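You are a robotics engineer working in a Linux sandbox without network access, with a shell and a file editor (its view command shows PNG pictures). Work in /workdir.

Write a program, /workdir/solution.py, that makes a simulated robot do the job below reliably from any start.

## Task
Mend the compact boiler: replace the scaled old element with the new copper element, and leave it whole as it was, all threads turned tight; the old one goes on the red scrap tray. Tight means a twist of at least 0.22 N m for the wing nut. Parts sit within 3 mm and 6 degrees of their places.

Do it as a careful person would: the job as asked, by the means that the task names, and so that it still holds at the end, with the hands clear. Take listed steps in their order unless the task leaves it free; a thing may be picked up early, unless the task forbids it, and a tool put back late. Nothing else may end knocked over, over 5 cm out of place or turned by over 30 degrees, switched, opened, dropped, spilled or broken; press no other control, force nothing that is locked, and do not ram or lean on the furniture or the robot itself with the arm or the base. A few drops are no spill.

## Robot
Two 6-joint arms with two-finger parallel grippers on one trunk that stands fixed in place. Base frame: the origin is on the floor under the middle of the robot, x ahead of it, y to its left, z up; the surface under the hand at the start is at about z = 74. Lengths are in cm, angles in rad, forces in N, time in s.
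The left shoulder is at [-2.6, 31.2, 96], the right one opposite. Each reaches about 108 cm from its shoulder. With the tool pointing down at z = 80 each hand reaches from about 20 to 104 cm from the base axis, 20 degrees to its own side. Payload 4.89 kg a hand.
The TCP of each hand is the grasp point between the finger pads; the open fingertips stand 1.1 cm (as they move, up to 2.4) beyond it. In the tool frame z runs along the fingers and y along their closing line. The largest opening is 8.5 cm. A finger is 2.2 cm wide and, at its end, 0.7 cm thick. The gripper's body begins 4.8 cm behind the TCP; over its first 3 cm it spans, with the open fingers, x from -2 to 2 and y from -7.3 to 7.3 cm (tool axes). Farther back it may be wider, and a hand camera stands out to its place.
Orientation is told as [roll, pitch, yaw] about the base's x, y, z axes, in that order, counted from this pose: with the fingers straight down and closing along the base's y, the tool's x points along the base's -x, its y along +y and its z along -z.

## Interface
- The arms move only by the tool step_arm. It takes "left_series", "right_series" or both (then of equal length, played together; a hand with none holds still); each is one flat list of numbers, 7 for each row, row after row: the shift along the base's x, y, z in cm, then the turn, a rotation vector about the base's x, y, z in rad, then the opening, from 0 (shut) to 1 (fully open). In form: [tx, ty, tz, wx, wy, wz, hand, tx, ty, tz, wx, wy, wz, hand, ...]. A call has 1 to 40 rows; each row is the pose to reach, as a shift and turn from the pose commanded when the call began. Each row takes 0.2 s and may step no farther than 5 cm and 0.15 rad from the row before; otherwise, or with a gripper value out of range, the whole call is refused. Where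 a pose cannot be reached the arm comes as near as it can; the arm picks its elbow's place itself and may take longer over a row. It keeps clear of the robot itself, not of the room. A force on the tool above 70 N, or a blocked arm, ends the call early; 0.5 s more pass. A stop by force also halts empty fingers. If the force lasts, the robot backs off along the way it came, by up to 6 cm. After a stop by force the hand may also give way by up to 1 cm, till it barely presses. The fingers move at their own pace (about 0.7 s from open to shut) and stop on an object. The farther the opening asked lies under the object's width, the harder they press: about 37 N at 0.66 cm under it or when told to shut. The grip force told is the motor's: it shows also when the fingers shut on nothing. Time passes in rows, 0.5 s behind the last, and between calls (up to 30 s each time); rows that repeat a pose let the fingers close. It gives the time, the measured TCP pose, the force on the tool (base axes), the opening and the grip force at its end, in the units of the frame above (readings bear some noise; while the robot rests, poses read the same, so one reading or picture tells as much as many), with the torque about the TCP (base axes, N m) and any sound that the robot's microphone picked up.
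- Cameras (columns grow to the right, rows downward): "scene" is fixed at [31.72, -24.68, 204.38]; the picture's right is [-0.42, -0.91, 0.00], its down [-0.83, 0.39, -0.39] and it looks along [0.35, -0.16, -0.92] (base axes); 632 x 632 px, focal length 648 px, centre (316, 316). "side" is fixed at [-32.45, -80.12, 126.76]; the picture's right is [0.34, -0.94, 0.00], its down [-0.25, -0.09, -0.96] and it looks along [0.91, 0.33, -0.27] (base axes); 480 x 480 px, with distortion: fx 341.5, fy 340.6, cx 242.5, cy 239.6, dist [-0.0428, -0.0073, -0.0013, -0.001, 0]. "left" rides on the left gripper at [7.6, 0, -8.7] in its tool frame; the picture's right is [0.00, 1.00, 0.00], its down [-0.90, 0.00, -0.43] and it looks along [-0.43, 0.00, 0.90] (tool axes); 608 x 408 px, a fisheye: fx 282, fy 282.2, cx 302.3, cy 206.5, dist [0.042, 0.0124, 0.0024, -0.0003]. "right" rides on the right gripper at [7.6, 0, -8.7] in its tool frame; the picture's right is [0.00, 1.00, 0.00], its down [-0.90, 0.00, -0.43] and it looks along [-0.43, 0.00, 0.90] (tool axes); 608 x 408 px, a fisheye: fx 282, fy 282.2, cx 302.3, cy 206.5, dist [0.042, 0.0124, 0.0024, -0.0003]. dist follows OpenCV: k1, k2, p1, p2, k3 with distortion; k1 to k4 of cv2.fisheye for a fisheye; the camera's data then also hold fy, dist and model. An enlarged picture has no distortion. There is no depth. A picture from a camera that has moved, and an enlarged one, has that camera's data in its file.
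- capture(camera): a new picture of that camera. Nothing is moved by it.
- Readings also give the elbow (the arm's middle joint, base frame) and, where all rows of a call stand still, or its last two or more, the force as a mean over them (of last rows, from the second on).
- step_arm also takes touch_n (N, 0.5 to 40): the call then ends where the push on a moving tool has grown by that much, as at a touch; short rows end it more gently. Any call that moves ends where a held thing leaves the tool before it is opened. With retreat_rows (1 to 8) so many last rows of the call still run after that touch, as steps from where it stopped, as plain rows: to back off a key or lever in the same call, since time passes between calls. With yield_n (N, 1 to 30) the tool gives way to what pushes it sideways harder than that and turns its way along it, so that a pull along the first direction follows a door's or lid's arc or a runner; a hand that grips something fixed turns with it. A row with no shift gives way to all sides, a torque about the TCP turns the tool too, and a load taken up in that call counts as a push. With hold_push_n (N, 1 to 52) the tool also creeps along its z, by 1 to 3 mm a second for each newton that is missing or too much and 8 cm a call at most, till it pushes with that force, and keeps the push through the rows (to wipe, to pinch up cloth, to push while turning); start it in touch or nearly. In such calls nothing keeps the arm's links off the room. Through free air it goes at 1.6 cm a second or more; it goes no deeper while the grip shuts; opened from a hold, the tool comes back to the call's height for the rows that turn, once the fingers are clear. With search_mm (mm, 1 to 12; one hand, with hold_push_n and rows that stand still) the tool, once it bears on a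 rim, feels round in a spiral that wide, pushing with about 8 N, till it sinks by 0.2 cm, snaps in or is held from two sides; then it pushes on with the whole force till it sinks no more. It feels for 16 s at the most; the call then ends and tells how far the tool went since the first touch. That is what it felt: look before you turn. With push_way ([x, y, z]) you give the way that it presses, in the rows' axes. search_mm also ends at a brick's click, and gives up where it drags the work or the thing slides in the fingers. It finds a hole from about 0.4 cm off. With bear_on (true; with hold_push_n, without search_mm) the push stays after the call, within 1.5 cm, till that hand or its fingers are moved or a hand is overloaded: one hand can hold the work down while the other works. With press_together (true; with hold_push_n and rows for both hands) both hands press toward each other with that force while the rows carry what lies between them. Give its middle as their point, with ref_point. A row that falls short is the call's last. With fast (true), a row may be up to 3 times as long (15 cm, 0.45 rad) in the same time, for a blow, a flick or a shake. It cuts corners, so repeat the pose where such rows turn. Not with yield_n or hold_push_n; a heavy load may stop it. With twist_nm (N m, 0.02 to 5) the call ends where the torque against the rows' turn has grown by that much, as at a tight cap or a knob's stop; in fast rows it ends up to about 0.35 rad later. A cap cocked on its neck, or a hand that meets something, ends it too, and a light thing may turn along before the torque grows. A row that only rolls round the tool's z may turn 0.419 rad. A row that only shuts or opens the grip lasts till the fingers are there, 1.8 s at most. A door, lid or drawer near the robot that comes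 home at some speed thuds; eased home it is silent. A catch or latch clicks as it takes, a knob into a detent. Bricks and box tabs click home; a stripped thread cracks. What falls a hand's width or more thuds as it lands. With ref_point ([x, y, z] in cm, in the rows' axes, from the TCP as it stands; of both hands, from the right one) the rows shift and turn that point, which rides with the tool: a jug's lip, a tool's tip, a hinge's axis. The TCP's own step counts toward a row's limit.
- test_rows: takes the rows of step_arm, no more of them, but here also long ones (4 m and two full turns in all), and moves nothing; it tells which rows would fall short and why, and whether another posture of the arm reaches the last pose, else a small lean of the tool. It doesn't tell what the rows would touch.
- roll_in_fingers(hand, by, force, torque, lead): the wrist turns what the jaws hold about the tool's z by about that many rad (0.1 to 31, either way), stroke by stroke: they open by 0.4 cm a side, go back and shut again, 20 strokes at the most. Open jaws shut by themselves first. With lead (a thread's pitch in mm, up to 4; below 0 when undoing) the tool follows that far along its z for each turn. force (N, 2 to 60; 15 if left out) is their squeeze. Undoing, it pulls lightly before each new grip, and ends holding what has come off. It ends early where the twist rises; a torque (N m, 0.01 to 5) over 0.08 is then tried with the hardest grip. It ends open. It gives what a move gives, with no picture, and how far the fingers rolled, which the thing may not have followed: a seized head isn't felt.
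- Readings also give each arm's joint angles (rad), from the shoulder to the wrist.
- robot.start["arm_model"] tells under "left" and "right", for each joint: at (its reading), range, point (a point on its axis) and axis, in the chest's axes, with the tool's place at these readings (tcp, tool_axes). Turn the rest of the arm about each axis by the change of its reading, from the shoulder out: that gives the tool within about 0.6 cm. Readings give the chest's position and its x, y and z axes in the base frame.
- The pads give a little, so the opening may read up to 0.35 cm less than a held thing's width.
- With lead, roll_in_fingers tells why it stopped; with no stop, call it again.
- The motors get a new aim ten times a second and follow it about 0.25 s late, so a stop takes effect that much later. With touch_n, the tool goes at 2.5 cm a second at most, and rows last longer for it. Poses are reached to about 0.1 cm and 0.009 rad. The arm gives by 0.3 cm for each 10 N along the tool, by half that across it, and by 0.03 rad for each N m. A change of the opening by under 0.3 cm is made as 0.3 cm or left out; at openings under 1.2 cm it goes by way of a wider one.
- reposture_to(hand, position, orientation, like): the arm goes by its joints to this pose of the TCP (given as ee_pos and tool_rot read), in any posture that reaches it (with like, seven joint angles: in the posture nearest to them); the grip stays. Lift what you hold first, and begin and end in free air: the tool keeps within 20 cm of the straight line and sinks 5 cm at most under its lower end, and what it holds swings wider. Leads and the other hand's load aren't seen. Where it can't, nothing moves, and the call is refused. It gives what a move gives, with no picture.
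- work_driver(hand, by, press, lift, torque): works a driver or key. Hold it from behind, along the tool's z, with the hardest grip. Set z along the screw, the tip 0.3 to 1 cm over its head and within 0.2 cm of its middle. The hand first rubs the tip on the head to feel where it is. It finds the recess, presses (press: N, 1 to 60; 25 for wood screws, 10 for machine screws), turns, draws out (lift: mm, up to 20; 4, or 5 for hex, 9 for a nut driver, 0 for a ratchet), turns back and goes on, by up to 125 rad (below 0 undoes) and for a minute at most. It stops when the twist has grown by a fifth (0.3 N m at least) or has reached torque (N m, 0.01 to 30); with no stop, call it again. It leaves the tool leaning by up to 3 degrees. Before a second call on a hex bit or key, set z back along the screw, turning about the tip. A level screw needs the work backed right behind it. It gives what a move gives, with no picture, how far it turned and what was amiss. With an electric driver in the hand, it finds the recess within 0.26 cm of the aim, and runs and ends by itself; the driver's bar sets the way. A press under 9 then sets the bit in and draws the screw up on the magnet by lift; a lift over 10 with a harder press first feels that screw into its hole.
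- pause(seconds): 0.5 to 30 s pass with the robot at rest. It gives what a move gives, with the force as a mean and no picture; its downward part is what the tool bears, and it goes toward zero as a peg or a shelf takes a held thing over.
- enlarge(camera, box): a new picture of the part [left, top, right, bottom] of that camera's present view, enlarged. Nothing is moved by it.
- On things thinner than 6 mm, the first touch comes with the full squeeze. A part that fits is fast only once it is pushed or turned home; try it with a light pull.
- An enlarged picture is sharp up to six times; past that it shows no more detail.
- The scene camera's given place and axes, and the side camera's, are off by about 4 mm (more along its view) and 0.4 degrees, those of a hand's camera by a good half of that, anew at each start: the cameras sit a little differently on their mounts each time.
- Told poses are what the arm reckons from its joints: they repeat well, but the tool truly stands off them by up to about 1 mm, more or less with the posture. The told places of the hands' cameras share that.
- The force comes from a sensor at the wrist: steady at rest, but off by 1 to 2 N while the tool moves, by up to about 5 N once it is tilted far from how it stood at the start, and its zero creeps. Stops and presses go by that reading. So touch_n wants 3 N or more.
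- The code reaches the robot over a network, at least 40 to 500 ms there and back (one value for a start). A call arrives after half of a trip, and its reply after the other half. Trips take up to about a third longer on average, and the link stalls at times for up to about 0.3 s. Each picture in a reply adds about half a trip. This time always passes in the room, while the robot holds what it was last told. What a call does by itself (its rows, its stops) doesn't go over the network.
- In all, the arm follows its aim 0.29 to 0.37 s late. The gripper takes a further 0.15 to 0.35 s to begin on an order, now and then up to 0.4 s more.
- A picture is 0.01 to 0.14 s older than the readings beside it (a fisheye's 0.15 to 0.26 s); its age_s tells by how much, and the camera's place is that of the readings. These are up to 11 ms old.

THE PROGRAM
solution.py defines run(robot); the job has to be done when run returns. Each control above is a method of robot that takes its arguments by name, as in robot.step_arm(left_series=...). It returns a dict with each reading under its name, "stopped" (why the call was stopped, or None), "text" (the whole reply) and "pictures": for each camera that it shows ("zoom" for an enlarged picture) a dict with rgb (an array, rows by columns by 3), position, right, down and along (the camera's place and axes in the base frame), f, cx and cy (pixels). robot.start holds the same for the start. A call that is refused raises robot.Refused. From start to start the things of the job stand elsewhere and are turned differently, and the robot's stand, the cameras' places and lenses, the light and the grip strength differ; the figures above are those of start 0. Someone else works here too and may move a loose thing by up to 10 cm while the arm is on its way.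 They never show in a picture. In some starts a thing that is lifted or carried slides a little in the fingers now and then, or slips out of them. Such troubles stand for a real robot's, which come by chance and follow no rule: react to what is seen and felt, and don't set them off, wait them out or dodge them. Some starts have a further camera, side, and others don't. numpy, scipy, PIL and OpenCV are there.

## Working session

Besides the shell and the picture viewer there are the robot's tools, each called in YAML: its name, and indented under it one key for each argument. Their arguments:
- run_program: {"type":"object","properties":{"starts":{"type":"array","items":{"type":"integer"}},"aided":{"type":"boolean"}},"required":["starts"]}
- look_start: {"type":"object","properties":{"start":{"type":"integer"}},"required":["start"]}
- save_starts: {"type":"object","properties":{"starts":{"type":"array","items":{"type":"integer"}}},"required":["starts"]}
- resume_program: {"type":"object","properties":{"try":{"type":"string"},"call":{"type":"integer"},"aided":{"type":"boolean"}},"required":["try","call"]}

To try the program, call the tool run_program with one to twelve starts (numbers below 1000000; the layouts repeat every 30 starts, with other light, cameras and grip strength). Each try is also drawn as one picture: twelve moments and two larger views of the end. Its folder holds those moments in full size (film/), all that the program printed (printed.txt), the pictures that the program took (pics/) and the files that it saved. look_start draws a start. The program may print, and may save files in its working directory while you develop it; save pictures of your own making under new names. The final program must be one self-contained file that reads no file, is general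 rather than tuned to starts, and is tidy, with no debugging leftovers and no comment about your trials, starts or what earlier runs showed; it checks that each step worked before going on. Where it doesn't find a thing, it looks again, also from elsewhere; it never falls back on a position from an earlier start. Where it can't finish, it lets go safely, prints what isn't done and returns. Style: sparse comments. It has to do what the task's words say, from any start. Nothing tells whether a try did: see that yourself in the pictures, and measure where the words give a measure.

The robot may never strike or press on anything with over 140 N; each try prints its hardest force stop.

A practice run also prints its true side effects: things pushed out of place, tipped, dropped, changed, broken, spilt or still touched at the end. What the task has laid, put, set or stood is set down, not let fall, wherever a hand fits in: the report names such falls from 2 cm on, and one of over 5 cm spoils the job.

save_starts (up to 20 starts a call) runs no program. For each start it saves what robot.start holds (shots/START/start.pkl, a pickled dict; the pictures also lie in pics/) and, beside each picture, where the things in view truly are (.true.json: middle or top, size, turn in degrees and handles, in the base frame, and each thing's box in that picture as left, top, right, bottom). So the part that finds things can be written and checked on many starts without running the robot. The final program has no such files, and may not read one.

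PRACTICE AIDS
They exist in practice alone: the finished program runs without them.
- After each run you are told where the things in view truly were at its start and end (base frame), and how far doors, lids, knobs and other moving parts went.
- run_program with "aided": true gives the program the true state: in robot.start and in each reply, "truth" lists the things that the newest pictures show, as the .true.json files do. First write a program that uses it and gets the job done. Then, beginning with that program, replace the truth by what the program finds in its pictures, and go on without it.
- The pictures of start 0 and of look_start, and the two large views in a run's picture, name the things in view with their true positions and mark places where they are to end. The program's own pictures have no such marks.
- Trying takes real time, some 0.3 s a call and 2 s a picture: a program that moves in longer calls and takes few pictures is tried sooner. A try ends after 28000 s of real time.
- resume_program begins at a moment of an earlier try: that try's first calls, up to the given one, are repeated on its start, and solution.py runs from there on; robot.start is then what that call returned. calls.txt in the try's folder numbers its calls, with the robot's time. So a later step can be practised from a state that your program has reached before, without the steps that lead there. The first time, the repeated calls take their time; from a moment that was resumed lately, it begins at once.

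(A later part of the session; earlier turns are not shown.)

```bash
cd /workdir && for n in 0 7 13; do echo == $n; grep -v "^\[[ 0-9.]*\]    [lr] n=" runs/012_start$n/log.txt | cut -c1-230; done
```

```text
== 0
[   9   20.5] calibrate boiler: seen 0.40 at [-0.2  -0.49 -0.  ] yaw 0.1 moved [-0.03  0.09 -0.  ] ERR [-0.91  0.64  0.3 ] yaw 0.5 tilt 0.0/0 [-0.36 -0.17  0.02 -1.18  0.65  0.07]
[   9   20.5] >> locate new element
[   9   20.5] >> scan new element   
[  11   25.8] finds [(np.float64(0.63), array([  9.56, -27.8 ,  84.39]), 0.03), (np.float64(0.63), array([  9.58, -27.8 ,  84.38]), 0.03), (np.float64(0.63), array([  9.55, -27.81,  84.4 ]), 0.03), (np.float64(0.26), array([  9.18
[  13   31.8] check new element: seen 0.76 at [  9.55 -27.73  84.56] yaw 133.5 moved [0.03 0.07 0.17] ERR [-0.04 -0.15  0.26] yaw -0.1 tilt 1.4/1 
[  13   31.8] >> pick cover 
[  15   36.1] check cover: seen 0.62 at [ 0.06 -0.08 89.49] yaw -0.0 moved [ 0.   -0.1   0.09] ERR [ 0.13 -0.12  0.06] yaw 0.5 tilt 0.2/0 
[  26   50.5] >> put ('board', array([-16. ,  27. ,  75.2]))
[  26   50.5] >> lower ('board', array([-16. ,  27. ,  75.2]))
[  28   55.6] check_grip cover: seen 0.60 at [-15.67  27.01  77.65] yaw 0.6 moved [ 0.23 -0.15 -0.07] ERR [ 0.18 -0.12  0.12] yaw 0.1 tilt 1.3/1 
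[  30   58.9] << lower True height 0.25 ERR [ 0.21 -0.12  0.12] yaw 0.7 tilt 0.3/1
[  33   61.9] check cover: seen 0.60 at [-16.1   26.94  75.3 ] yaw -0.1 moved [-0.06 -0.    0.1 ] ERR [ 0.14 -0.1   0.07] yaw 0.4 tilt 0.2/0 
[  39   76.1] calibrate boiler: seen 0.73 at [-0.04 -0.07  0.01] yaw -0.1 moved [-0.03  0.05  0.  ] ERR [-0.98  0.61  0.3 ] yaw 0.4 tilt 0.0/0 [-0.18  0.13  0.18 -0.28 -0.14 -0.03]
[  39   76.1] >> pick thermostat 
[  41   81.7] check thermostat: seen 0.79 at [-0.06 -0.06 93.34] yaw -1.9 moved [-0.01  0.02  0.08] ERR [ 0.07 -0.04  0.17] yaw -1.4 tilt 0.2/0 
[  52   96.5] >> put ('tube', array([0., 0., 0.]))
[  52   96.5] >> lower ('tube', array([0., 0., 0.]))
[  54  101.1] check_grip thermostat: seen 0.82 at [-10.28 -33.09  93.16] yaw -1.1 moved [-0.03 -0.    0.01] ERR [ 0.09 -0.06  0.19] yaw -2.6 tilt 0.4/1 
[  55  101.1] check tube: seen 0.90 at [-10.29 -33.01  83.61] yaw -1.3 moved [-0.03  0.13  0.01]  
[  60  109.9] << lower True height 0.08 ERR [0.03 0.04 0.12] yaw -2.6 tilt 0.4/0
[  63  112.8] check thermostat: seen 0.84 at [-10.28 -33.03  83.7 ] yaw -0.8 moved [ 0.03 -0.04  0.09] ERR [ 0.06 -0.02  0.13] yaw -2.3 tilt 0.2/0 
[  63  112.8] >> pick thermostat 
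[  65  115.3] check thermostat: seen 0.88 at [-10.31 -33.03  83.76] yaw -1.2 moved [-0.03  0.02  0.06] ERR [0.04 0.   0.19] yaw -2.7 tilt 0.4/0 
[  76  130.1] >> put ('old element', array([0.  , 0.  , 3.05]))
[  76  130.1] >> lower ('old element', array([0.  , 0.  , 3.05]))
[  78  134.8] check_grip thermostat: seen 0.80 at [ -0.01  -0.12 102.79] yaw 14.4 moved [-0.01 -0.   -0.01] ERR [ 0.09 -0.    0.23] yaw -3.1 tilt 0.6/0 
[  79  134.8] check old element: seen 0.61 at [-0.13 -0.05 90.45] yaw -0.3 moved [-0.06  0.06  0.24] ERR [0.   0.01 0.25] yaw 0.2 tilt 0.1/0 
[  84  143.6] << lower True height 0.05 ERR [ 0.15 -0.03  0.18] yaw -3.0 tilt 0.1/1
[  84  143.6] >> press ('old element', array([0.  , 0.  , 3.05]))
[  95  157.8] << press True height -1.63 ERR [ 0.26 -0.05 -1.3 ] yaw -3.1 tilt 0.6/0
[  98  161.1] check thermostat: seen 0.81 at [-0.09 -0.07 93.45] yaw 13.7 moved [-0.22  0.02 -0.05] ERR [ 0.02 -0.03  0.28] yaw -3.8 tilt 0.1/0 
[  98  161.1] >> pick cover 
[ 100  165.8] check cover: seen 0.63 at [-16.26  26.91  75.26] yaw -0.0 moved [-0.15  0.07 -0.04] ERR [-0.02 -0.04  0.03] yaw 0.4 tilt 0.2/0 
[ 108  176.5] >> put ('boiler', array([ 0. ,  0. , 89.4]))
[ 108  176.5] >> lower ('boiler', array([ 0. ,  0. , 89.4]))
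[ 110  181.6] check_grip cover: seen 0.68 at [ 0.12 -0.   96.97] yaw 0.1 moved [ 0.14 -0.04 -0.1 ] ERR [ 0.05 -0.1   0.04] yaw 0.6 tilt 1.1/0 
[ 111  181.6] check boiler: seen 0.00 at [-0.04 -0.07  0.01] yaw -0.1 moved [0. 0. 0.] ERR [-0.98  0.61  0.3 ] yaw 0.4 tilt 0.0/0 
[ 111  181.6] PRINT Trying again: the boiler is not where it was.
[ 111  181.6] >> let_go
[ 111  181.6] PRINT Stopped: still holding. Not done: cover on; away.
== 7
[   9   22.3] calibrate boiler: seen 0.38 at [ 0.09  0.16 -0.02] yaw -0.0 moved [ 0.   -0.02 -0.  ] ERR [-1.2  -0.11  0.28] yaw 0.2 tilt 0.0/0 [-0.42  0.15 -0.35  0.53  1.43 -0.13]
[   9   22.3] >> locate new element
[   9   22.3] >> scan new element   
[  11   28.1] finds [(np.float64(0.63), array([ 10.34, -28.13,  84.36]), 0.03), (np.float64(0.63), array([ 10.34, -28.12,  84.36]), 0.03), (np.float64(0.63), array([ 10.35, -28.13,  84.35]), 0.03), (np.float64(0.36), array([ 10.67
[  13   36.7] check new element: seen 0.59 at [ 10.35 -28.03  84.56] yaw 131.4 moved [-0.   0.1  0.2] ERR [ 0.05 -0.    0.25] yaw 0.5 tilt 1.2/1 
[  13   36.7] >> pick cover 
[  15   41.8] check cover: seen 0.54 at [-0.01 -0.   89.5 ] yaw 0.0 moved [-0.01 -0.    0.1 ] ERR [-0.02 -0.    0.05] yaw 0.2 tilt 0.3/0 
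[  26   57.6] >> put ('board', array([-16. ,  27. ,  75.2]))
[  26   57.6] >> lower ('board', array([-16. ,  27. ,  75.2]))
[  28   65.7] check_grip cover: seen 0.61 at [-15.96  27.12  77.87] yaw 179.8 moved [0.01 0.14 0.11] ERR [0.02 0.08 0.12] yaw 0.0 tilt 0.6/0 
[  30   69.7] << lower True height 0.18 ERR [-0.03  0.09  0.13] yaw -0.5 tilt 0.1/0
[  33   73.3] check cover: seen 0.52 at [-16.04  26.94  75.3 ] yaw -179.6 moved [ 0.03 -0.08  0.1 ] ERR [-0.03  0.02  0.06] yaw -0.5 tilt 0.3/0 
[  39   90.1] calibrate boiler: seen 0.66 at [ 0.01 -0.02  0.02] yaw -0.1 moved [-0.03  0.01 -0.  ] ERR [-1.19 -0.12  0.3 ] yaw 0.1 tilt 0.0/0 [-0.12  0.11 -0.09  0.19  0.19 -0.11]
[  39   90.1] >> pick thermostat 
[  41   96.2] check thermostat: seen 0.79 at [ 0.03 -0.02 93.32] yaw 0.4 moved [0.01 0.01 0.05] ERR [0.03 0.01 0.13] yaw 0.5 tilt 0.2/0 
[  52  113.1] >> put ('tube', array([0., 0., 0.]))
[  52  113.1] >> lower ('tube', array([0., 0., 0.]))
[  54  118.0] check_grip thermostat: seen 0.79 at [-10.1  -33.09  93.22] yaw 0.6 moved [ 0.1  -0.01  0.02] ERR [0.13 0.04 0.14] yaw 0.7 tilt 0.6/0 
[  55  118.0] check tube: seen 0.91 at [-10.12 -33.01  83.6 ] yaw 1.7 moved [0.07 0.1  0.  ]  
[  60  127.9] << lower True height 0.11 ERR [ 0.11 -0.    0.13] yaw 1.0 tilt 0.3/0
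[  63  131.1] check thermostat: seen 0.85 at [-10.15 -32.95  83.67] yaw 4.2 moved [-0.05  0.    0.07] ERR [ 0.06 -0.01  0.08] yaw 3.4 tilt 0.2/0 
[  63  131.1] >> pick thermostat 
[  65  133.5] check thermostat: seen 0.87 at [-10.13 -32.94  83.71] yaw 5.5 moved [0.02 0.01 0.04] ERR [ 0.09 -0.    0.12] yaw 4.6 tilt 0.4/0 
[  76  150.5] >> put ('old element', array([0.  , 0.  , 3.05]))
[  76  150.5] >> lower ('old element', array([0.  , 0.  , 3.05]))
[  78  155.4] check_grip thermostat: seen 0.75 at [  0.06  -0.04 102.86] yaw 15.4 moved [ 0.06  0.03 -0.07] ERR [0.1  0.   0.08] yaw 4.5 tilt 0.7/0 
[  79  155.4] check old element: seen 0.69 at [ 0.01  0.03 90.32] yaw -0.0 moved [-0.01  0.04  0.1 ] ERR [0.03 0.05 0.1 ] yaw 0.1 tilt 0.6/0 
[  84  165.4] << lower True height 0.05 ERR [ 0.16 -0.    0.03] yaw 5.2 tilt 0.3/0
[  84  165.4] >> press ('old element', array([0.  , 0.  , 3.05]))
[  95  181.5] << press True height -1.54 ERR [ 0.25  0.   -1.35] yaw 2.1 tilt 1.2/0
[  98  184.7] check thermostat: seen 0.77 at [ 0.03  0.02 93.37] yaw 15.0 moved [-0.16  0.04 -0.  ] ERR [0.03 0.04 0.18] yaw 2.2 tilt 0.2/0 
[  98  184.7] >> pick cover 
[ 100  190.7] check cover: seen 0.61 at [-16.03  26.89  75.23] yaw -179.7 moved [ 0.02 -0.05 -0.07] ERR [-0.01 -0.05 -0.01] yaw -0.5 tilt 0.4/0 
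[ 110  204.6] >> put ('boiler', array([ 0. ,  0. , 89.4]))
[ 110  204.6] >> lower ('boiler', array([ 0. ,  0. , 89.4]))
[ 112  212.6] check_grip cover: seen 0.62 at [-0.    0.14 96.9 ] yaw -0.4 moved [ 0.06  0.16 -0.08] ERR [ 0.05  0.04 -0.04] yaw -0.3 tilt 0.5/1 
[ 113  212.6] check boiler: seen 0.00 at [ 0.01 -0.02  0.02] yaw -0.1 moved [0. 0. 0.] ERR [-1.19 -0.12  0.3 ] yaw 0.1 tilt 0.0/0 
[ 113  212.6] PRINT Trying again: the boiler is not where it was.
[ 113  212.6] >> let_go
[ 113  212.6] PRINT Stopped: still holding. Not done: cover on; away.
== 13
[   9   20.6] calibrate boiler: seen 0.38 at [-0.74 -1.25  0.01] yaw -0.2 moved [0.01 0.07 0.  ] ERR [-1.    0.57  0.31] yaw -0.4 tilt 0.0/0 [-0.06 -0.29 -0.04 -1.19  0.44  0.02]
[   9   20.6] >> locate new element
[   9   20.6] >> scan new element   
[  11   26.1] finds [(np.float64(0.72), array([ -7.42, -28.91,  84.38]), 0.04), (np.float64(0.72), array([ -7.42, -28.91,  84.38]), 0.04), (np.float64(0.72), array([ -7.41, -28.91,  84.38]), 0.05), (np.float64(0.27), array([ -6.58
[  13   33.6] check new element: seen 0.73 at [ -7.39 -28.92  84.42] yaw 32.2 moved [ 0.02 -0.02  0.04] ERR [-0.   -0.14  0.13] yaw -0.2 tilt 1.8/1 
[  13   33.6] >> pick cover 
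[  15   38.1] check cover: seen 0.61 at [ 0.08  0.04 89.41] yaw 0.1 moved [ 0.09 -0.01  0.01] ERR [ 0.13 -0.1  -0.  ] yaw -0.4 tilt 0.2/0 
[  26   52.9] >> put ('board', array([-14., -50.,  74.]))
[  26   52.9] >> lower ('board', array([-14., -50.,  74.]))
[  28   59.4] check_grip cover: seen 0.38 at [-13.9  -49.98  76.03] yaw -0.3 moved [ 0.12 -0.01 -0.49] ERR [ 0.1  -0.03  0.22] yaw -0.7 tilt 1.2/1 
[  30   60.6] check_grip cover: seen 0.47 at [-13.76 -49.96  76.33] yaw 0.3 moved [ 0.19 -0.1  -0.2 ] ERR [ 0.25 -0.11  0.01] yaw -0.1 tilt 1.4/1 
[  32   64.2] << lower True height 0.15 ERR [ 0.24 -0.09  0.04] yaw 0.4 tilt 0.2/2
[  35   67.2] check cover: seen 0.63 at [-13.96 -50.03  73.99] yaw -0.3 moved [ 0.01 -0.05 -0.01] ERR [ 0.14 -0.13 -0.03] yaw 0.2 tilt 0.1/0 
[  41   81.6] calibrate boiler: seen 0.71 at [-0.08  0.04 -0.01] yaw 0.0 moved [-0.06  0.16 -0.  ] ERR [-1.04  0.65  0.29] yaw -0.4 tilt 0.0/0 [ 0.09  0.08 -0.04 -0.38 -0.11 -0.03]
[  41   81.6] >> pick new element 
[  43   89.8] check new element: seen 0.76 at [ -7.48 -28.73  84.5 ] yaw 32.4 moved [0.02 0.21 0.08] ERR [0.03 0.05 0.21] yaw -0.0 tilt 1.4/1 
[  53  102.1] >> put ('board', array([-10.5, -23.5,  84.4]))
[  53  102.1] >> lower ('board', array([-10.5, -23.5,  84.4]))
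[  55  105.4] check_grip new element: seen 0.72 at [-10.49 -23.48  86.83] yaw 89.4 moved [ 0.02  0.03 -0.08] ERR [0.01 0.02 0.14] yaw -0.0 tilt 0.0/0 
[  57  109.1] << lower True height 0.08 ERR [0.03 0.01 0.09] yaw -0.5 tilt 0.6/1
[  60  112.0] check new element: seen 0.73 at [-10.28 -23.52  84.48] yaw 89.8 moved [ 0.13 -0.17  0.08] ERR [0.02 0.02 0.19] yaw -0.7 tilt 1.3/1 
[  60  112.0] >> pick thermostat 
[  62  116.2] check thermostat: seen 0.72 at [-0.09  0.08 93.32] yaw -3.1 moved [0.01 0.04 0.09] ERR [0.03 0.03 0.17] yaw -3.6 tilt 0.2/0 
[  73  131.5] >> put ('tube', array([0., 0., 0.]))
[  73  131.5] >> lower ('tube', array([0., 0., 0.]))
[  75  136.2] check_grip thermostat: seen 0.78 at [-10.1  -33.06  93.2 ] yaw -1.0 moved [ 0.04  0.05 -0.03] ERR [0.1  0.03 0.15] yaw -3.5 tilt 0.1/1 
[  76  136.2] check tube: seen 0.88 at [-10.21 -32.92  83.6 ] yaw -0.7 moved [ 0.09  0.15 -0.  ]  
[  81  145.1] << lower True height 0.11 ERR [0.03 0.05 0.16] yaw -3.9 tilt 0.3/0
[  84  148.2] check thermostat: seen 0.78 at [-10.12 -32.94  83.7 ] yaw -2.5 moved [ 0.04 -0.01  0.1 ] ERR [0.06 0.04 0.15] yaw -6.0 tilt 0.2/0 
[  84  148.2] >> pick thermostat 
[  86  150.8] check thermostat: seen 0.85 at [-10.13 -32.94  83.74] yaw -1.8 moved [-0.01  0.    0.04] ERR [0.06 0.04 0.18] yaw -5.2 tilt 0.3/0 
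[  97  166.0] >> put ('old element', array([0.  , 0.  , 3.05]))
[  97  166.0] >> lower ('old element', array([0.  , 0.  , 3.05]))
[  99  170.8] check_grip thermostat: seen 0.73 at [ -0.07   0.2  102.75] yaw 16.7 moved [ 0.01  0.05 -0.05] ERR [ 0.12 -0.    0.2 ] yaw -2.8 tilt 0.5/0 
[ 100  170.8] check old element: seen 0.50 at [-0.17  0.05 90.44] yaw -0.3 moved [-0.07  0.06  0.26] ERR [-0.06  0.04  0.25] yaw -0.8 tilt 0.0/0 
[ 103  177.7] << lower True height -0.02 ERR [0.06 0.04 0.12] yaw -2.8 tilt 0.3/1
[ 103  177.7] >> press ('old element', array([0.  , 0.  , 3.05]))
[ 114  192.3] << press True height -1.59 ERR [ 0.14  0.03 -1.25] yaw -2.6 tilt 0.8/0
[ 117  195.6] check thermostat: seen 0.78 at [-0.16  0.06 93.43] yaw 14.3 moved [-0.14  0.01 -0.06] ERR [-0.04  0.05  0.28] yaw -3.2 tilt 0.1/0 
[ 117  195.6] >> pick cover 
[ 119  201.7] check cover: seen 0.63 at [-14.21 -50.05  74.04] yaw -0.2 moved [-0.22  0.12  0.05] ERR [-0.09 -0.03  0.02] yaw 0.4 tilt 0.3/0 
[ 126  211.3] >> put ('boiler', array([ 0. ,  0. , 89.4]))
[ 126  211.3] >> lower ('boiler', array([ 0. ,  0. , 89.4]))
[ 128  217.9] check_grip cover: seen 0.63 at [-0.    0.05 96.85] yaw 0.2 moved [ 0.06  0.   -0.1 ] ERR [ 0.01 -0.12  0.03] yaw -0.2 tilt 1.0/0 
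[ 129  217.9] check boiler: seen 0.00 at [-0.08  0.04 -0.01] yaw 0.0 moved [0. 0. 0.] ERR [-1.04  0.65  0.29] yaw -0.4 tilt 0.0/0 
[ 129  217.9] PRINT Trying again: the boiler is not where it was.
[ 129  217.9] >> let_go
[ 129  217.9] PRINT Stopped: still holding. Not done: cover on; away.
```

```bash
cd /workdir; ls; ls src dev runs; wc -l src/*; cat src/a_geom.py src/b_shape.py src/c_parts.py
```

```text
dev
pics
runs
shots
solution.py
src
start0
dev:
base0.py
build.sh
e1.py
e2.py
e3.py
e4.py
e5.py
e6.py
e7.py
e8.py
e9.py
hooks.py
lib.py
mk.sh
mock.py
rect.py
rectz.py
tile.py
tri.py
tune.py
x1.py

runs:
001_start0
003_start8
004_start8
005_start8
006_start8
007_start8
008_start8
009_start8
010_start8
011_start0
011_start1
011_start11
011_start12
011_start13
011_start14
011_start2
011_start3
011_start4
011_start5
011_start7
011_start9
012_start0
012_start13
012_start2
012_start7

src:
a_geom.py
b_shape.py
c_parts.py
d_vision.py
e_arm.py
f_things.py
g_work.py
h_job.py
   92 src/a_geom.py
  130 src/b_shape.py
   60 src/c_parts.py
  203 src/d_vision.py
  146 src/e_arm.py
   70 src/f_things.py
  209 src/g_work.py
  296 src/h_job.py
 1206 total
import collections
import functools
import itertools
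import math

import cv2
import numpy as np
from scipy.spatial import ConvexHull

X, Y, Z = np.eye(3)
DOWN = np.diag([-1.0, 1.0, -1.0])


class Trouble(Exception):
    """A step did not work."""


# ---------------------------------------------------------------- poses

def rot(vector):
    return cv2.Rodrigues(np.asarray(vector, float))[0]


def rotvec(R):
    axis = np.array([R[2, 1] - R[1, 2], R[0, 2] - R[2, 0], R[1, 0] - R[0, 1]]) / 2
    sine, cosine = np.linalg.norm(axis), (np.trace(R[:3, :3]) - 1) / 2
    if cosine > -0.99:
        return axis * (math.atan2(sine, cosine) / max(sine, 1e-12))
    outer = (R[:3, :3] + R[:3, :3].T) / 2 - cosine * np.eye(3)
    way = unit(outer[np.argmax(np.diag(outer))])
    return way * math.atan2(sine, cosine) * (1 if way @ axis >= 0 else -1)


def unit(vector):
    return vector / np.maximum(np.linalg.norm(vector, axis=-1, keepdims=True), 1e-12)


def wrap(angle, period=2 * math.pi):
    return (angle + period / 2) % period - period / 2


def pose(position=(0, 0, 0), R=np.eye(3)):
    T = np.eye(4)
    T[:3, :3], T[:3, 3] = R, position
    return T


def flat(x, y, z=0.0, yaw=0.0):
    return pose((x, y, z), rot(Z * yaw))


def inv(T):
    return pose(-T[:3, :3].T @ T[:3, 3], T[:3, :3].T)


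def apply(T, points):
    return np.asarray(points, float) @ T[:3, :3].T + T[:3, 3]


def shifted(T, shift):
    return pose(T[:3, 3] + shift, T[:3, :3])


def turned(T, vector, about):
    R = rot(vector)
    return pose(about + R @ (T[:3, 3] - about), R @ T[:3, :3])


def between(A, B, share):
    R = rot(rotvec(B[:3, :3] @ A[:3, :3].T) * share) @ A[:3, :3]
    return pose(A[:3, 3] + (B[:3, 3] - A[:3, 3]) * share, R)


def gap(A, B):
    return np.linalg.norm(A[:3, 3] - B[:3, 3]), np.linalg.norm(rotvec(A[:3, :3] @ B[:3, :3].T))


def heading(vector):
    return math.atan2(vector[1], vector[0])


def lean(axis):
    """The level rotation vector that takes the vertical onto this axis."""
    return unit(np.cross(Z, axis)) * math.acos(np.clip(axis[2], -1, 1))


def tilt(T):
    return math.acos(np.clip(T[2, 2], -1, 1))


def yaw_of(T):
    return heading(rot(-lean(T[:3, 2])) @ T[:3, 0])
# ---------------------------------------------------------------- shapes

def ring(points, z):
    return np.c_[points, np.full(len(points), z)]


def circle(radius, x=0.0, y=0.0, count=24):
    return oval(radius, radius, 2, count) + (x, y)


def oval(a, b, power, count=40):
    angle = (np.arange(count) + 0.5) * 2 * math.pi / count
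    c, s = np.cos(angle), np.sin(angle)
    radius = (np.abs(c) ** power + np.abs(s) ** power) ** (-1 / power)
    return np.c_[a * radius * c, b * radius * s]


def plate(x0, x1, y0, y1, corner=0.0, steps=1):
    """A rectangle with cut (one step) or rounded corners."""
    points = []
    for k, (x, y) in enumerate([(x1 - corner, y1 - corner), (x0 + corner, y1 - corner),
                                (x0 + corner, y0 + corner), (x1 - corner, y0 + corner)]):
        for angle in (k + np.linspace(0, 1, steps + 1 if corner else 1)) * math.pi / 2:
            points.append((x + corner * math.cos(angle), y + corner * math.sin(angle)))
    return np.array(points)


def fourfold(quarter):
    quarter = np.array(quarter, float)
    half = np.vstack([quarter, quarter[::-1] * (-1, 1)])
    return np.vstack([half, -half])


def prism(outline, z0, z1, top=None):
    return np.vstack([ring(outline, z0), ring(outline if top is None else top, z1)])


def box(x0, x1, y0, y1, z0, z1):
    return prism(plate(x0, x1, y0, y1), z0, z1)


def rod(a, b, radius):
    a, b = np.array(a, float), np.array(b, float)
    return apply(pose(a, rot(lean(unit(b - a)))), prism(circle(radius, count=16), 0, np.linalg.norm(b - a)))


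def mirrored(*solids):
    """The solids and their copies half a turn round the vertical."""
    return [*solids, *(solid * (-1, -1, 1) for solid in solids)]


class Shape:
    """Convex solids with sample points along their edges; marks are closed lines drawn on them."""

    def __init__(self, solids, marks=(), spacing=0.5, plain=()):
        self.planes, self.corners, samples = [], [], []
        for index, points in enumerate([*solids, *plain]):
            hull = ConvexHull(points)
            self.planes.append(np.unique(hull.equations.round(5), axis=0))
            self.corners.append(points[hull.vertices])
            if index >= len(solids):
                continue
            for face, k in itertools.product(range(len(hull.simplices)), range(3)):
                other = hull.neighbors[face, k]
                n1, n2 = hull.equations[face, :3], hull.equations[other, :3]
                if face < other and n1 @ n2 < 0.9999:
                    samples.append((*points[np.delete(hull.simplices[face], k)], n1, n2, (n1 @ n2 < 0.87, 0, 0)))
        for line in marks:
            samples += [(a, b, Z, Z, (1, 1, 0)) for a, b in zip(line, np.roll(line, -1, axis=0))]
        samples = np.array(samples, float).reshape(-1, 5, 3)
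        length = np.linalg.norm(samples[:, 1] - samples[:, 0], axis=1)
        counts = np.maximum(1, np.round(length / spacing)).astype(int)
        share = np.concatenate([[], *((np.arange(n) + 0.5) / n for n in counts)])[:, None]
        a, b, self.side1, self.side2, kind = np.repeat(samples, counts, axis=0).transpose(1, 0, 2)
        self.points, self.ways = a + (b - a) * share, unit(b - a)
        self.crease, self.drawn = kind[:, 0] > 0, kind[:, 1]
        self.weights = np.repeat(length / counts, counts) / spacing
        self.hull = np.vstack(self.corners)
        self.low, self.high = self.hull.min(axis=0), self.hull.max(axis=0)
        self.middle, self.radius = (self.low + self.high) / 2, np.linalg.norm(self.high - self.low) / 2
        probes = np.vstack([self.hull, self.points])
        self.probes = probes[np.unique(np.floor(probes / (2 * spacing)), axis=0, return_index=True)[1]]

    def hides(self, eye, points):
        hidden = np.zeros(len(points), bool)
        for planes in self.planes:
            start = planes[:, :3] @ eye + planes[:, 3] + 0.03
            end = points @ planes[:, :3].T + planes[:, 3] + 0.03
            with np.errstate(divide='ignore', invalid='ignore'):
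                crossing = start / (start - end)
            enter = np.where(start > 0, np.where(end < 0, crossing, 9), 0).max(axis=1)
            leave = np.where((start <= 0) & (end > 0), crossing, 1).min(axis=1)
            hidden |= enter < leave
        return hidden

    def edges(self, eye):
        """The samples that show as edges from this place."""
        sight = eye - self.points
        front1, front2 = (sight * self.side1).sum(1) > 0, (sight * self.side2).sum(1) > 0
        index = np.flatnonzero((front1 != front2) | (front1 & self.crease))
        return index[~self.hides(eye, self.points[index] + 0.3 * self.drawn[index, None] * Z)]

    def distance(self, points, limit):
        """How near the points come, up to that limit."""
        points = points[((points > self.low - limit) & (points < self.high + limit)).all(axis=1)]
        if not len(points):
            return limit
        return min(limit, *((points @ planes[:, :3].T + planes[:, 3]).max(axis=1).min() for planes in self.planes))

    def top(self, points):
        """The height of the shape at these places."""
        best = np.full(len(points), -np.inf)
        for planes in self.planes:
            upper = planes[planes[:, 2] > 0.01]
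            height = (-(points[:, :2] @ upper[:, :2].T + upper[:, 3]) / upper[:, 2]).min(axis=1)
            inside = (np.c_[points[:, :2], height] @ planes[:, :3].T + planes[:, 3]).max(axis=1) < 0.01
            best = np.where(inside, np.maximum(best, height), best)
        return best


def clearance(moving, fixed, limit=3.0):
    """The least distance between two lists of shapes with their poses."""
    for (a, A), (b, B) in itertools.product(moving, fixed):
        if np.linalg.norm(apply(A, a.middle) - apply(B, b.middle)) < a.radius + b.radius + limit:
            relative = inv(B) @ A
            limit = b.distance(apply(relative, a.probes), max(limit, 0.0))
            limit = min(limit, a.distance(apply(inv(relative), b.probes), max(limit, 0.0)))
            if limit < 0:
                break
    return limit
# The boiler, the board and the table have their origin on the floor under the element, x away from the robot.
TABLE_TOP, BOARD_TOP, BOILER_TOP, NUT_SEAT = 74.0, 75.2, 90.2, 91.1
STUD, TUBE = 7.8, np.array([-10.2, -33.1, 83.6])
BOARD_SOLIDS = [box(-17.7, 15.3, -38, 38, TABLE_TOP, BOARD_TOP), prism(circle(1.2, *TUBE[:2]), BOARD_TOP, TUBE[2]),
                box(-0.7, 4.7, -32.6, -30.1, BOARD_TOP, 84.9), box(-0.7, 4.7, -22.0, -19.5, BOARD_TOP, 84.9)]
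CASE = prism(plate(-13.0, 12.4, -12.4, 12.4, 3.6, 5), 75.8, 89.4, plate(-12.8, 12.2, -12.2, 12.2, 3.5, 5))
CASE_TOP = ring(plate(-12.25, 11.65, -11.6, 11.6, 3.0, 5), BOILER_TOP)
CASE_MARKS = [ring(plate(-10.62, -6.96, -8.78, -3.97), BOILER_TOP), ring(circle(0.8, -8.75, 8.0), BOILER_TOP + 0.05)]
COVER_SOLIDS = [prism(fourfold([(5.42, 8.05), (5.1, 10.17), (4.27, 10.62)]), 0, 6.6,
                      fourfold([(5.1, 7.75), (4.8, 9.93), (3.87, 10.26)])), box(-1.2, 1.2, -4.35, 4.35, 6.6, 8.35)]
TRAY_SOLID = prism(plate(-9.6, 9.6, -8.7, 8.7, 1.0, 4), 0, 3.0, plate(-10, 10, -9, 9, 1.1, 4))

ROOM = Shape([], plain=[box(-23.5, 55, -125, 49, 70, TABLE_TOP), box(-150, 60, 50, 60, 0, 200),
                        box(21, 45, -60, -5, TABLE_TOP, 106), box(-3, 25, -75, -44, TABLE_TOP, 84),
                        box(-22, 18, -115, -70, TABLE_TOP, 79)])
BOARD = Shape(BOARD_SOLIDS, plain=[box(-0.7, 4.7, -32.6, -32.1, 84.9, 85.5), box(-0.7, 4.7, -20.0, -19.5, 84.9, 85.5)])
BOILER = Shape([prism(oval(4.17, 6.35, 2.6), 89.4, 90.68),
                *mirrored(prism(circle(0.89, 0, STUD), 89.4, 90.8),
                          np.vstack([prism(circle(0.39, 0, STUD), 90.8, 92.43), ring(circle(0.3, 0, STUD), 92.6)]))],
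               [ring(fourfold([(5.81, 8.44), (5.48, 10.36), (4.5, 11.0)]), BOILER_TOP), *CASE_MARKS], 0.3,
               plain=[CASE, box(-12.2, -5.9, -11.5, 11.5, 89.4, BOILER_TOP), box(5.9, 11.6, -11.5, 11.5, 89.4, BOILER_TOP)])
SHUT_SOLIDS = [np.vstack([CASE, CASE_TOP]), *(solid + 89.4 * Z for solid in COVER_SOLIDS)]
SHUT_BOILER = Shape(SHUT_SOLIDS, CASE_MARKS, 0.5)
BENCH = Shape([*SHUT_SOLIDS, *BOARD_SOLIDS, TRAY_SOLID + (0, 26.5, BOARD_TOP)], CASE_MARKS, 1.0)
TRAY = Shape([TRAY_SOLID], [ring(plate(-9.7, 9.7, -8.7, 8.7, 1.0, 4), 3.0)], 0.6)
TRAY_WALLS = Shape([], plain=[box(-10, 10, -9, 9, 0, 0.4),
                              *mirrored(box(9.4, 10, -9, 9, 0, 3), box(-10, 10, 8.4, 9, 0, 3))])
COVER = Shape(COVER_SOLIDS)
THERMOSTAT = Shape([np.vstack([prism(circle(2.0), 0, 1.76), ring(circle(1.8), 1.97)]), prism(circle(0.3), -7.9, 0)],
                   [ring(circle(0.72), 2.0)], 0.2)
WING = np.array([(x, y, z) for x in (-0.18, 0.18)
                 for y, z in [(0.55, 0.25), (1.66, 0.94), (1.79, 1.93), (1.31, 2.11), (0.55, 0.95)]])
NUT = Shape([prism(circle(0.78), 0, 1.04), *mirrored(WING)], [ring(circle(0.43), 1.04)], 0.12)
FRAME = Shape(mirrored(box(2.55, 2.8, -5.78, 5.78, 0, 1.38), box(2.0, 2.8, -5.78, 5.78, 0, 0.27),
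                       box(-2.0, 2.0, 4.43, 5.78, 0, 0.27), box(-1.19, 1.19, 5.78, 7.04, 0, 0.27),
                       prism(circle(1.2, 0, STUD), 0, 0.27)), mirrored(ring(circle(0.48, 0, STUD), 0.27)), 0.3)
ELEMENT = Shape([prism(oval(3.6, 5.8, 2.6), 0, 0.5), prism(circle(1.1), 0.3, 3.0), prism(circle(0.58), -6.9, 0),
                 *mirrored(prism(circle(0.38, 1.35, 2.95), -7.8, 0), prism(circle(0.38, 1.35, -2.95), -7.8, 0),
                           rod((1.35, -1.9, -8.82), (1.35, 1.9, -8.82), 0.38),
                           prism(circle(0.38, 0, 3.0), 0.3, 0.8), box(-0.04, 0.04, 2.69, 3.31, 0.8, 1.66))],
                [ring(oval(3.0, 5.2, 2.6), 0.6), ring(circle(0.41), 2.86)], 0.3)
SOCKET = Shape([prism(circle(1.2), BOARD_TOP - TUBE[2], 0)], [ring(circle(0.6), -0.25)], 0.2)
WRIST = Shape([prism(circle(4.2, count=12), -24, -8), box(3, 10, -2.5, 2.5, -13, -7)])
JOINT = Shape([prism(circle(6, count=8), -6, 6)], spacing=1.0)


def fingertip(opening):
    return np.interp(opening, [0, 1.5, 4.6, 7.0, 8.5], [2.4, 2.35, 2.0, 1.55, 1.1])


@functools.lru_cache
def fingers(opening):
    y, tip = opening / 2, fingertip(opening)
    knuckle = 5.2 + 0.25 * opening
    pad = box(-1.15, 1.15, y, y + 0.8, tip - 3.8, tip)
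    finger = np.vstack([ring(plate(-0.7, 0.7, y + 0.7, y + 1.4), tip - 0.8),
                        ring(plate(-0.7, 0.7, y + 0.7, y + 2.0), tip - 3.8)])
    link = np.vstack([ring(plate(-1.7, 1.7, y + 0.4, y + 1.9), tip - 3.7),
                      ring(plate(-1.1, 1.1, y + 0.4, y + 3.9), tip - 4.2), ring(plate(-2.0, 2.0, 0.6, knuckle), -7.8)])
    return Shape([*mirrored(pad, finger, link), box(-3.0, 3.0, -3.8, 3.8, -8.0, -6.0)], spacing=0.3)
```

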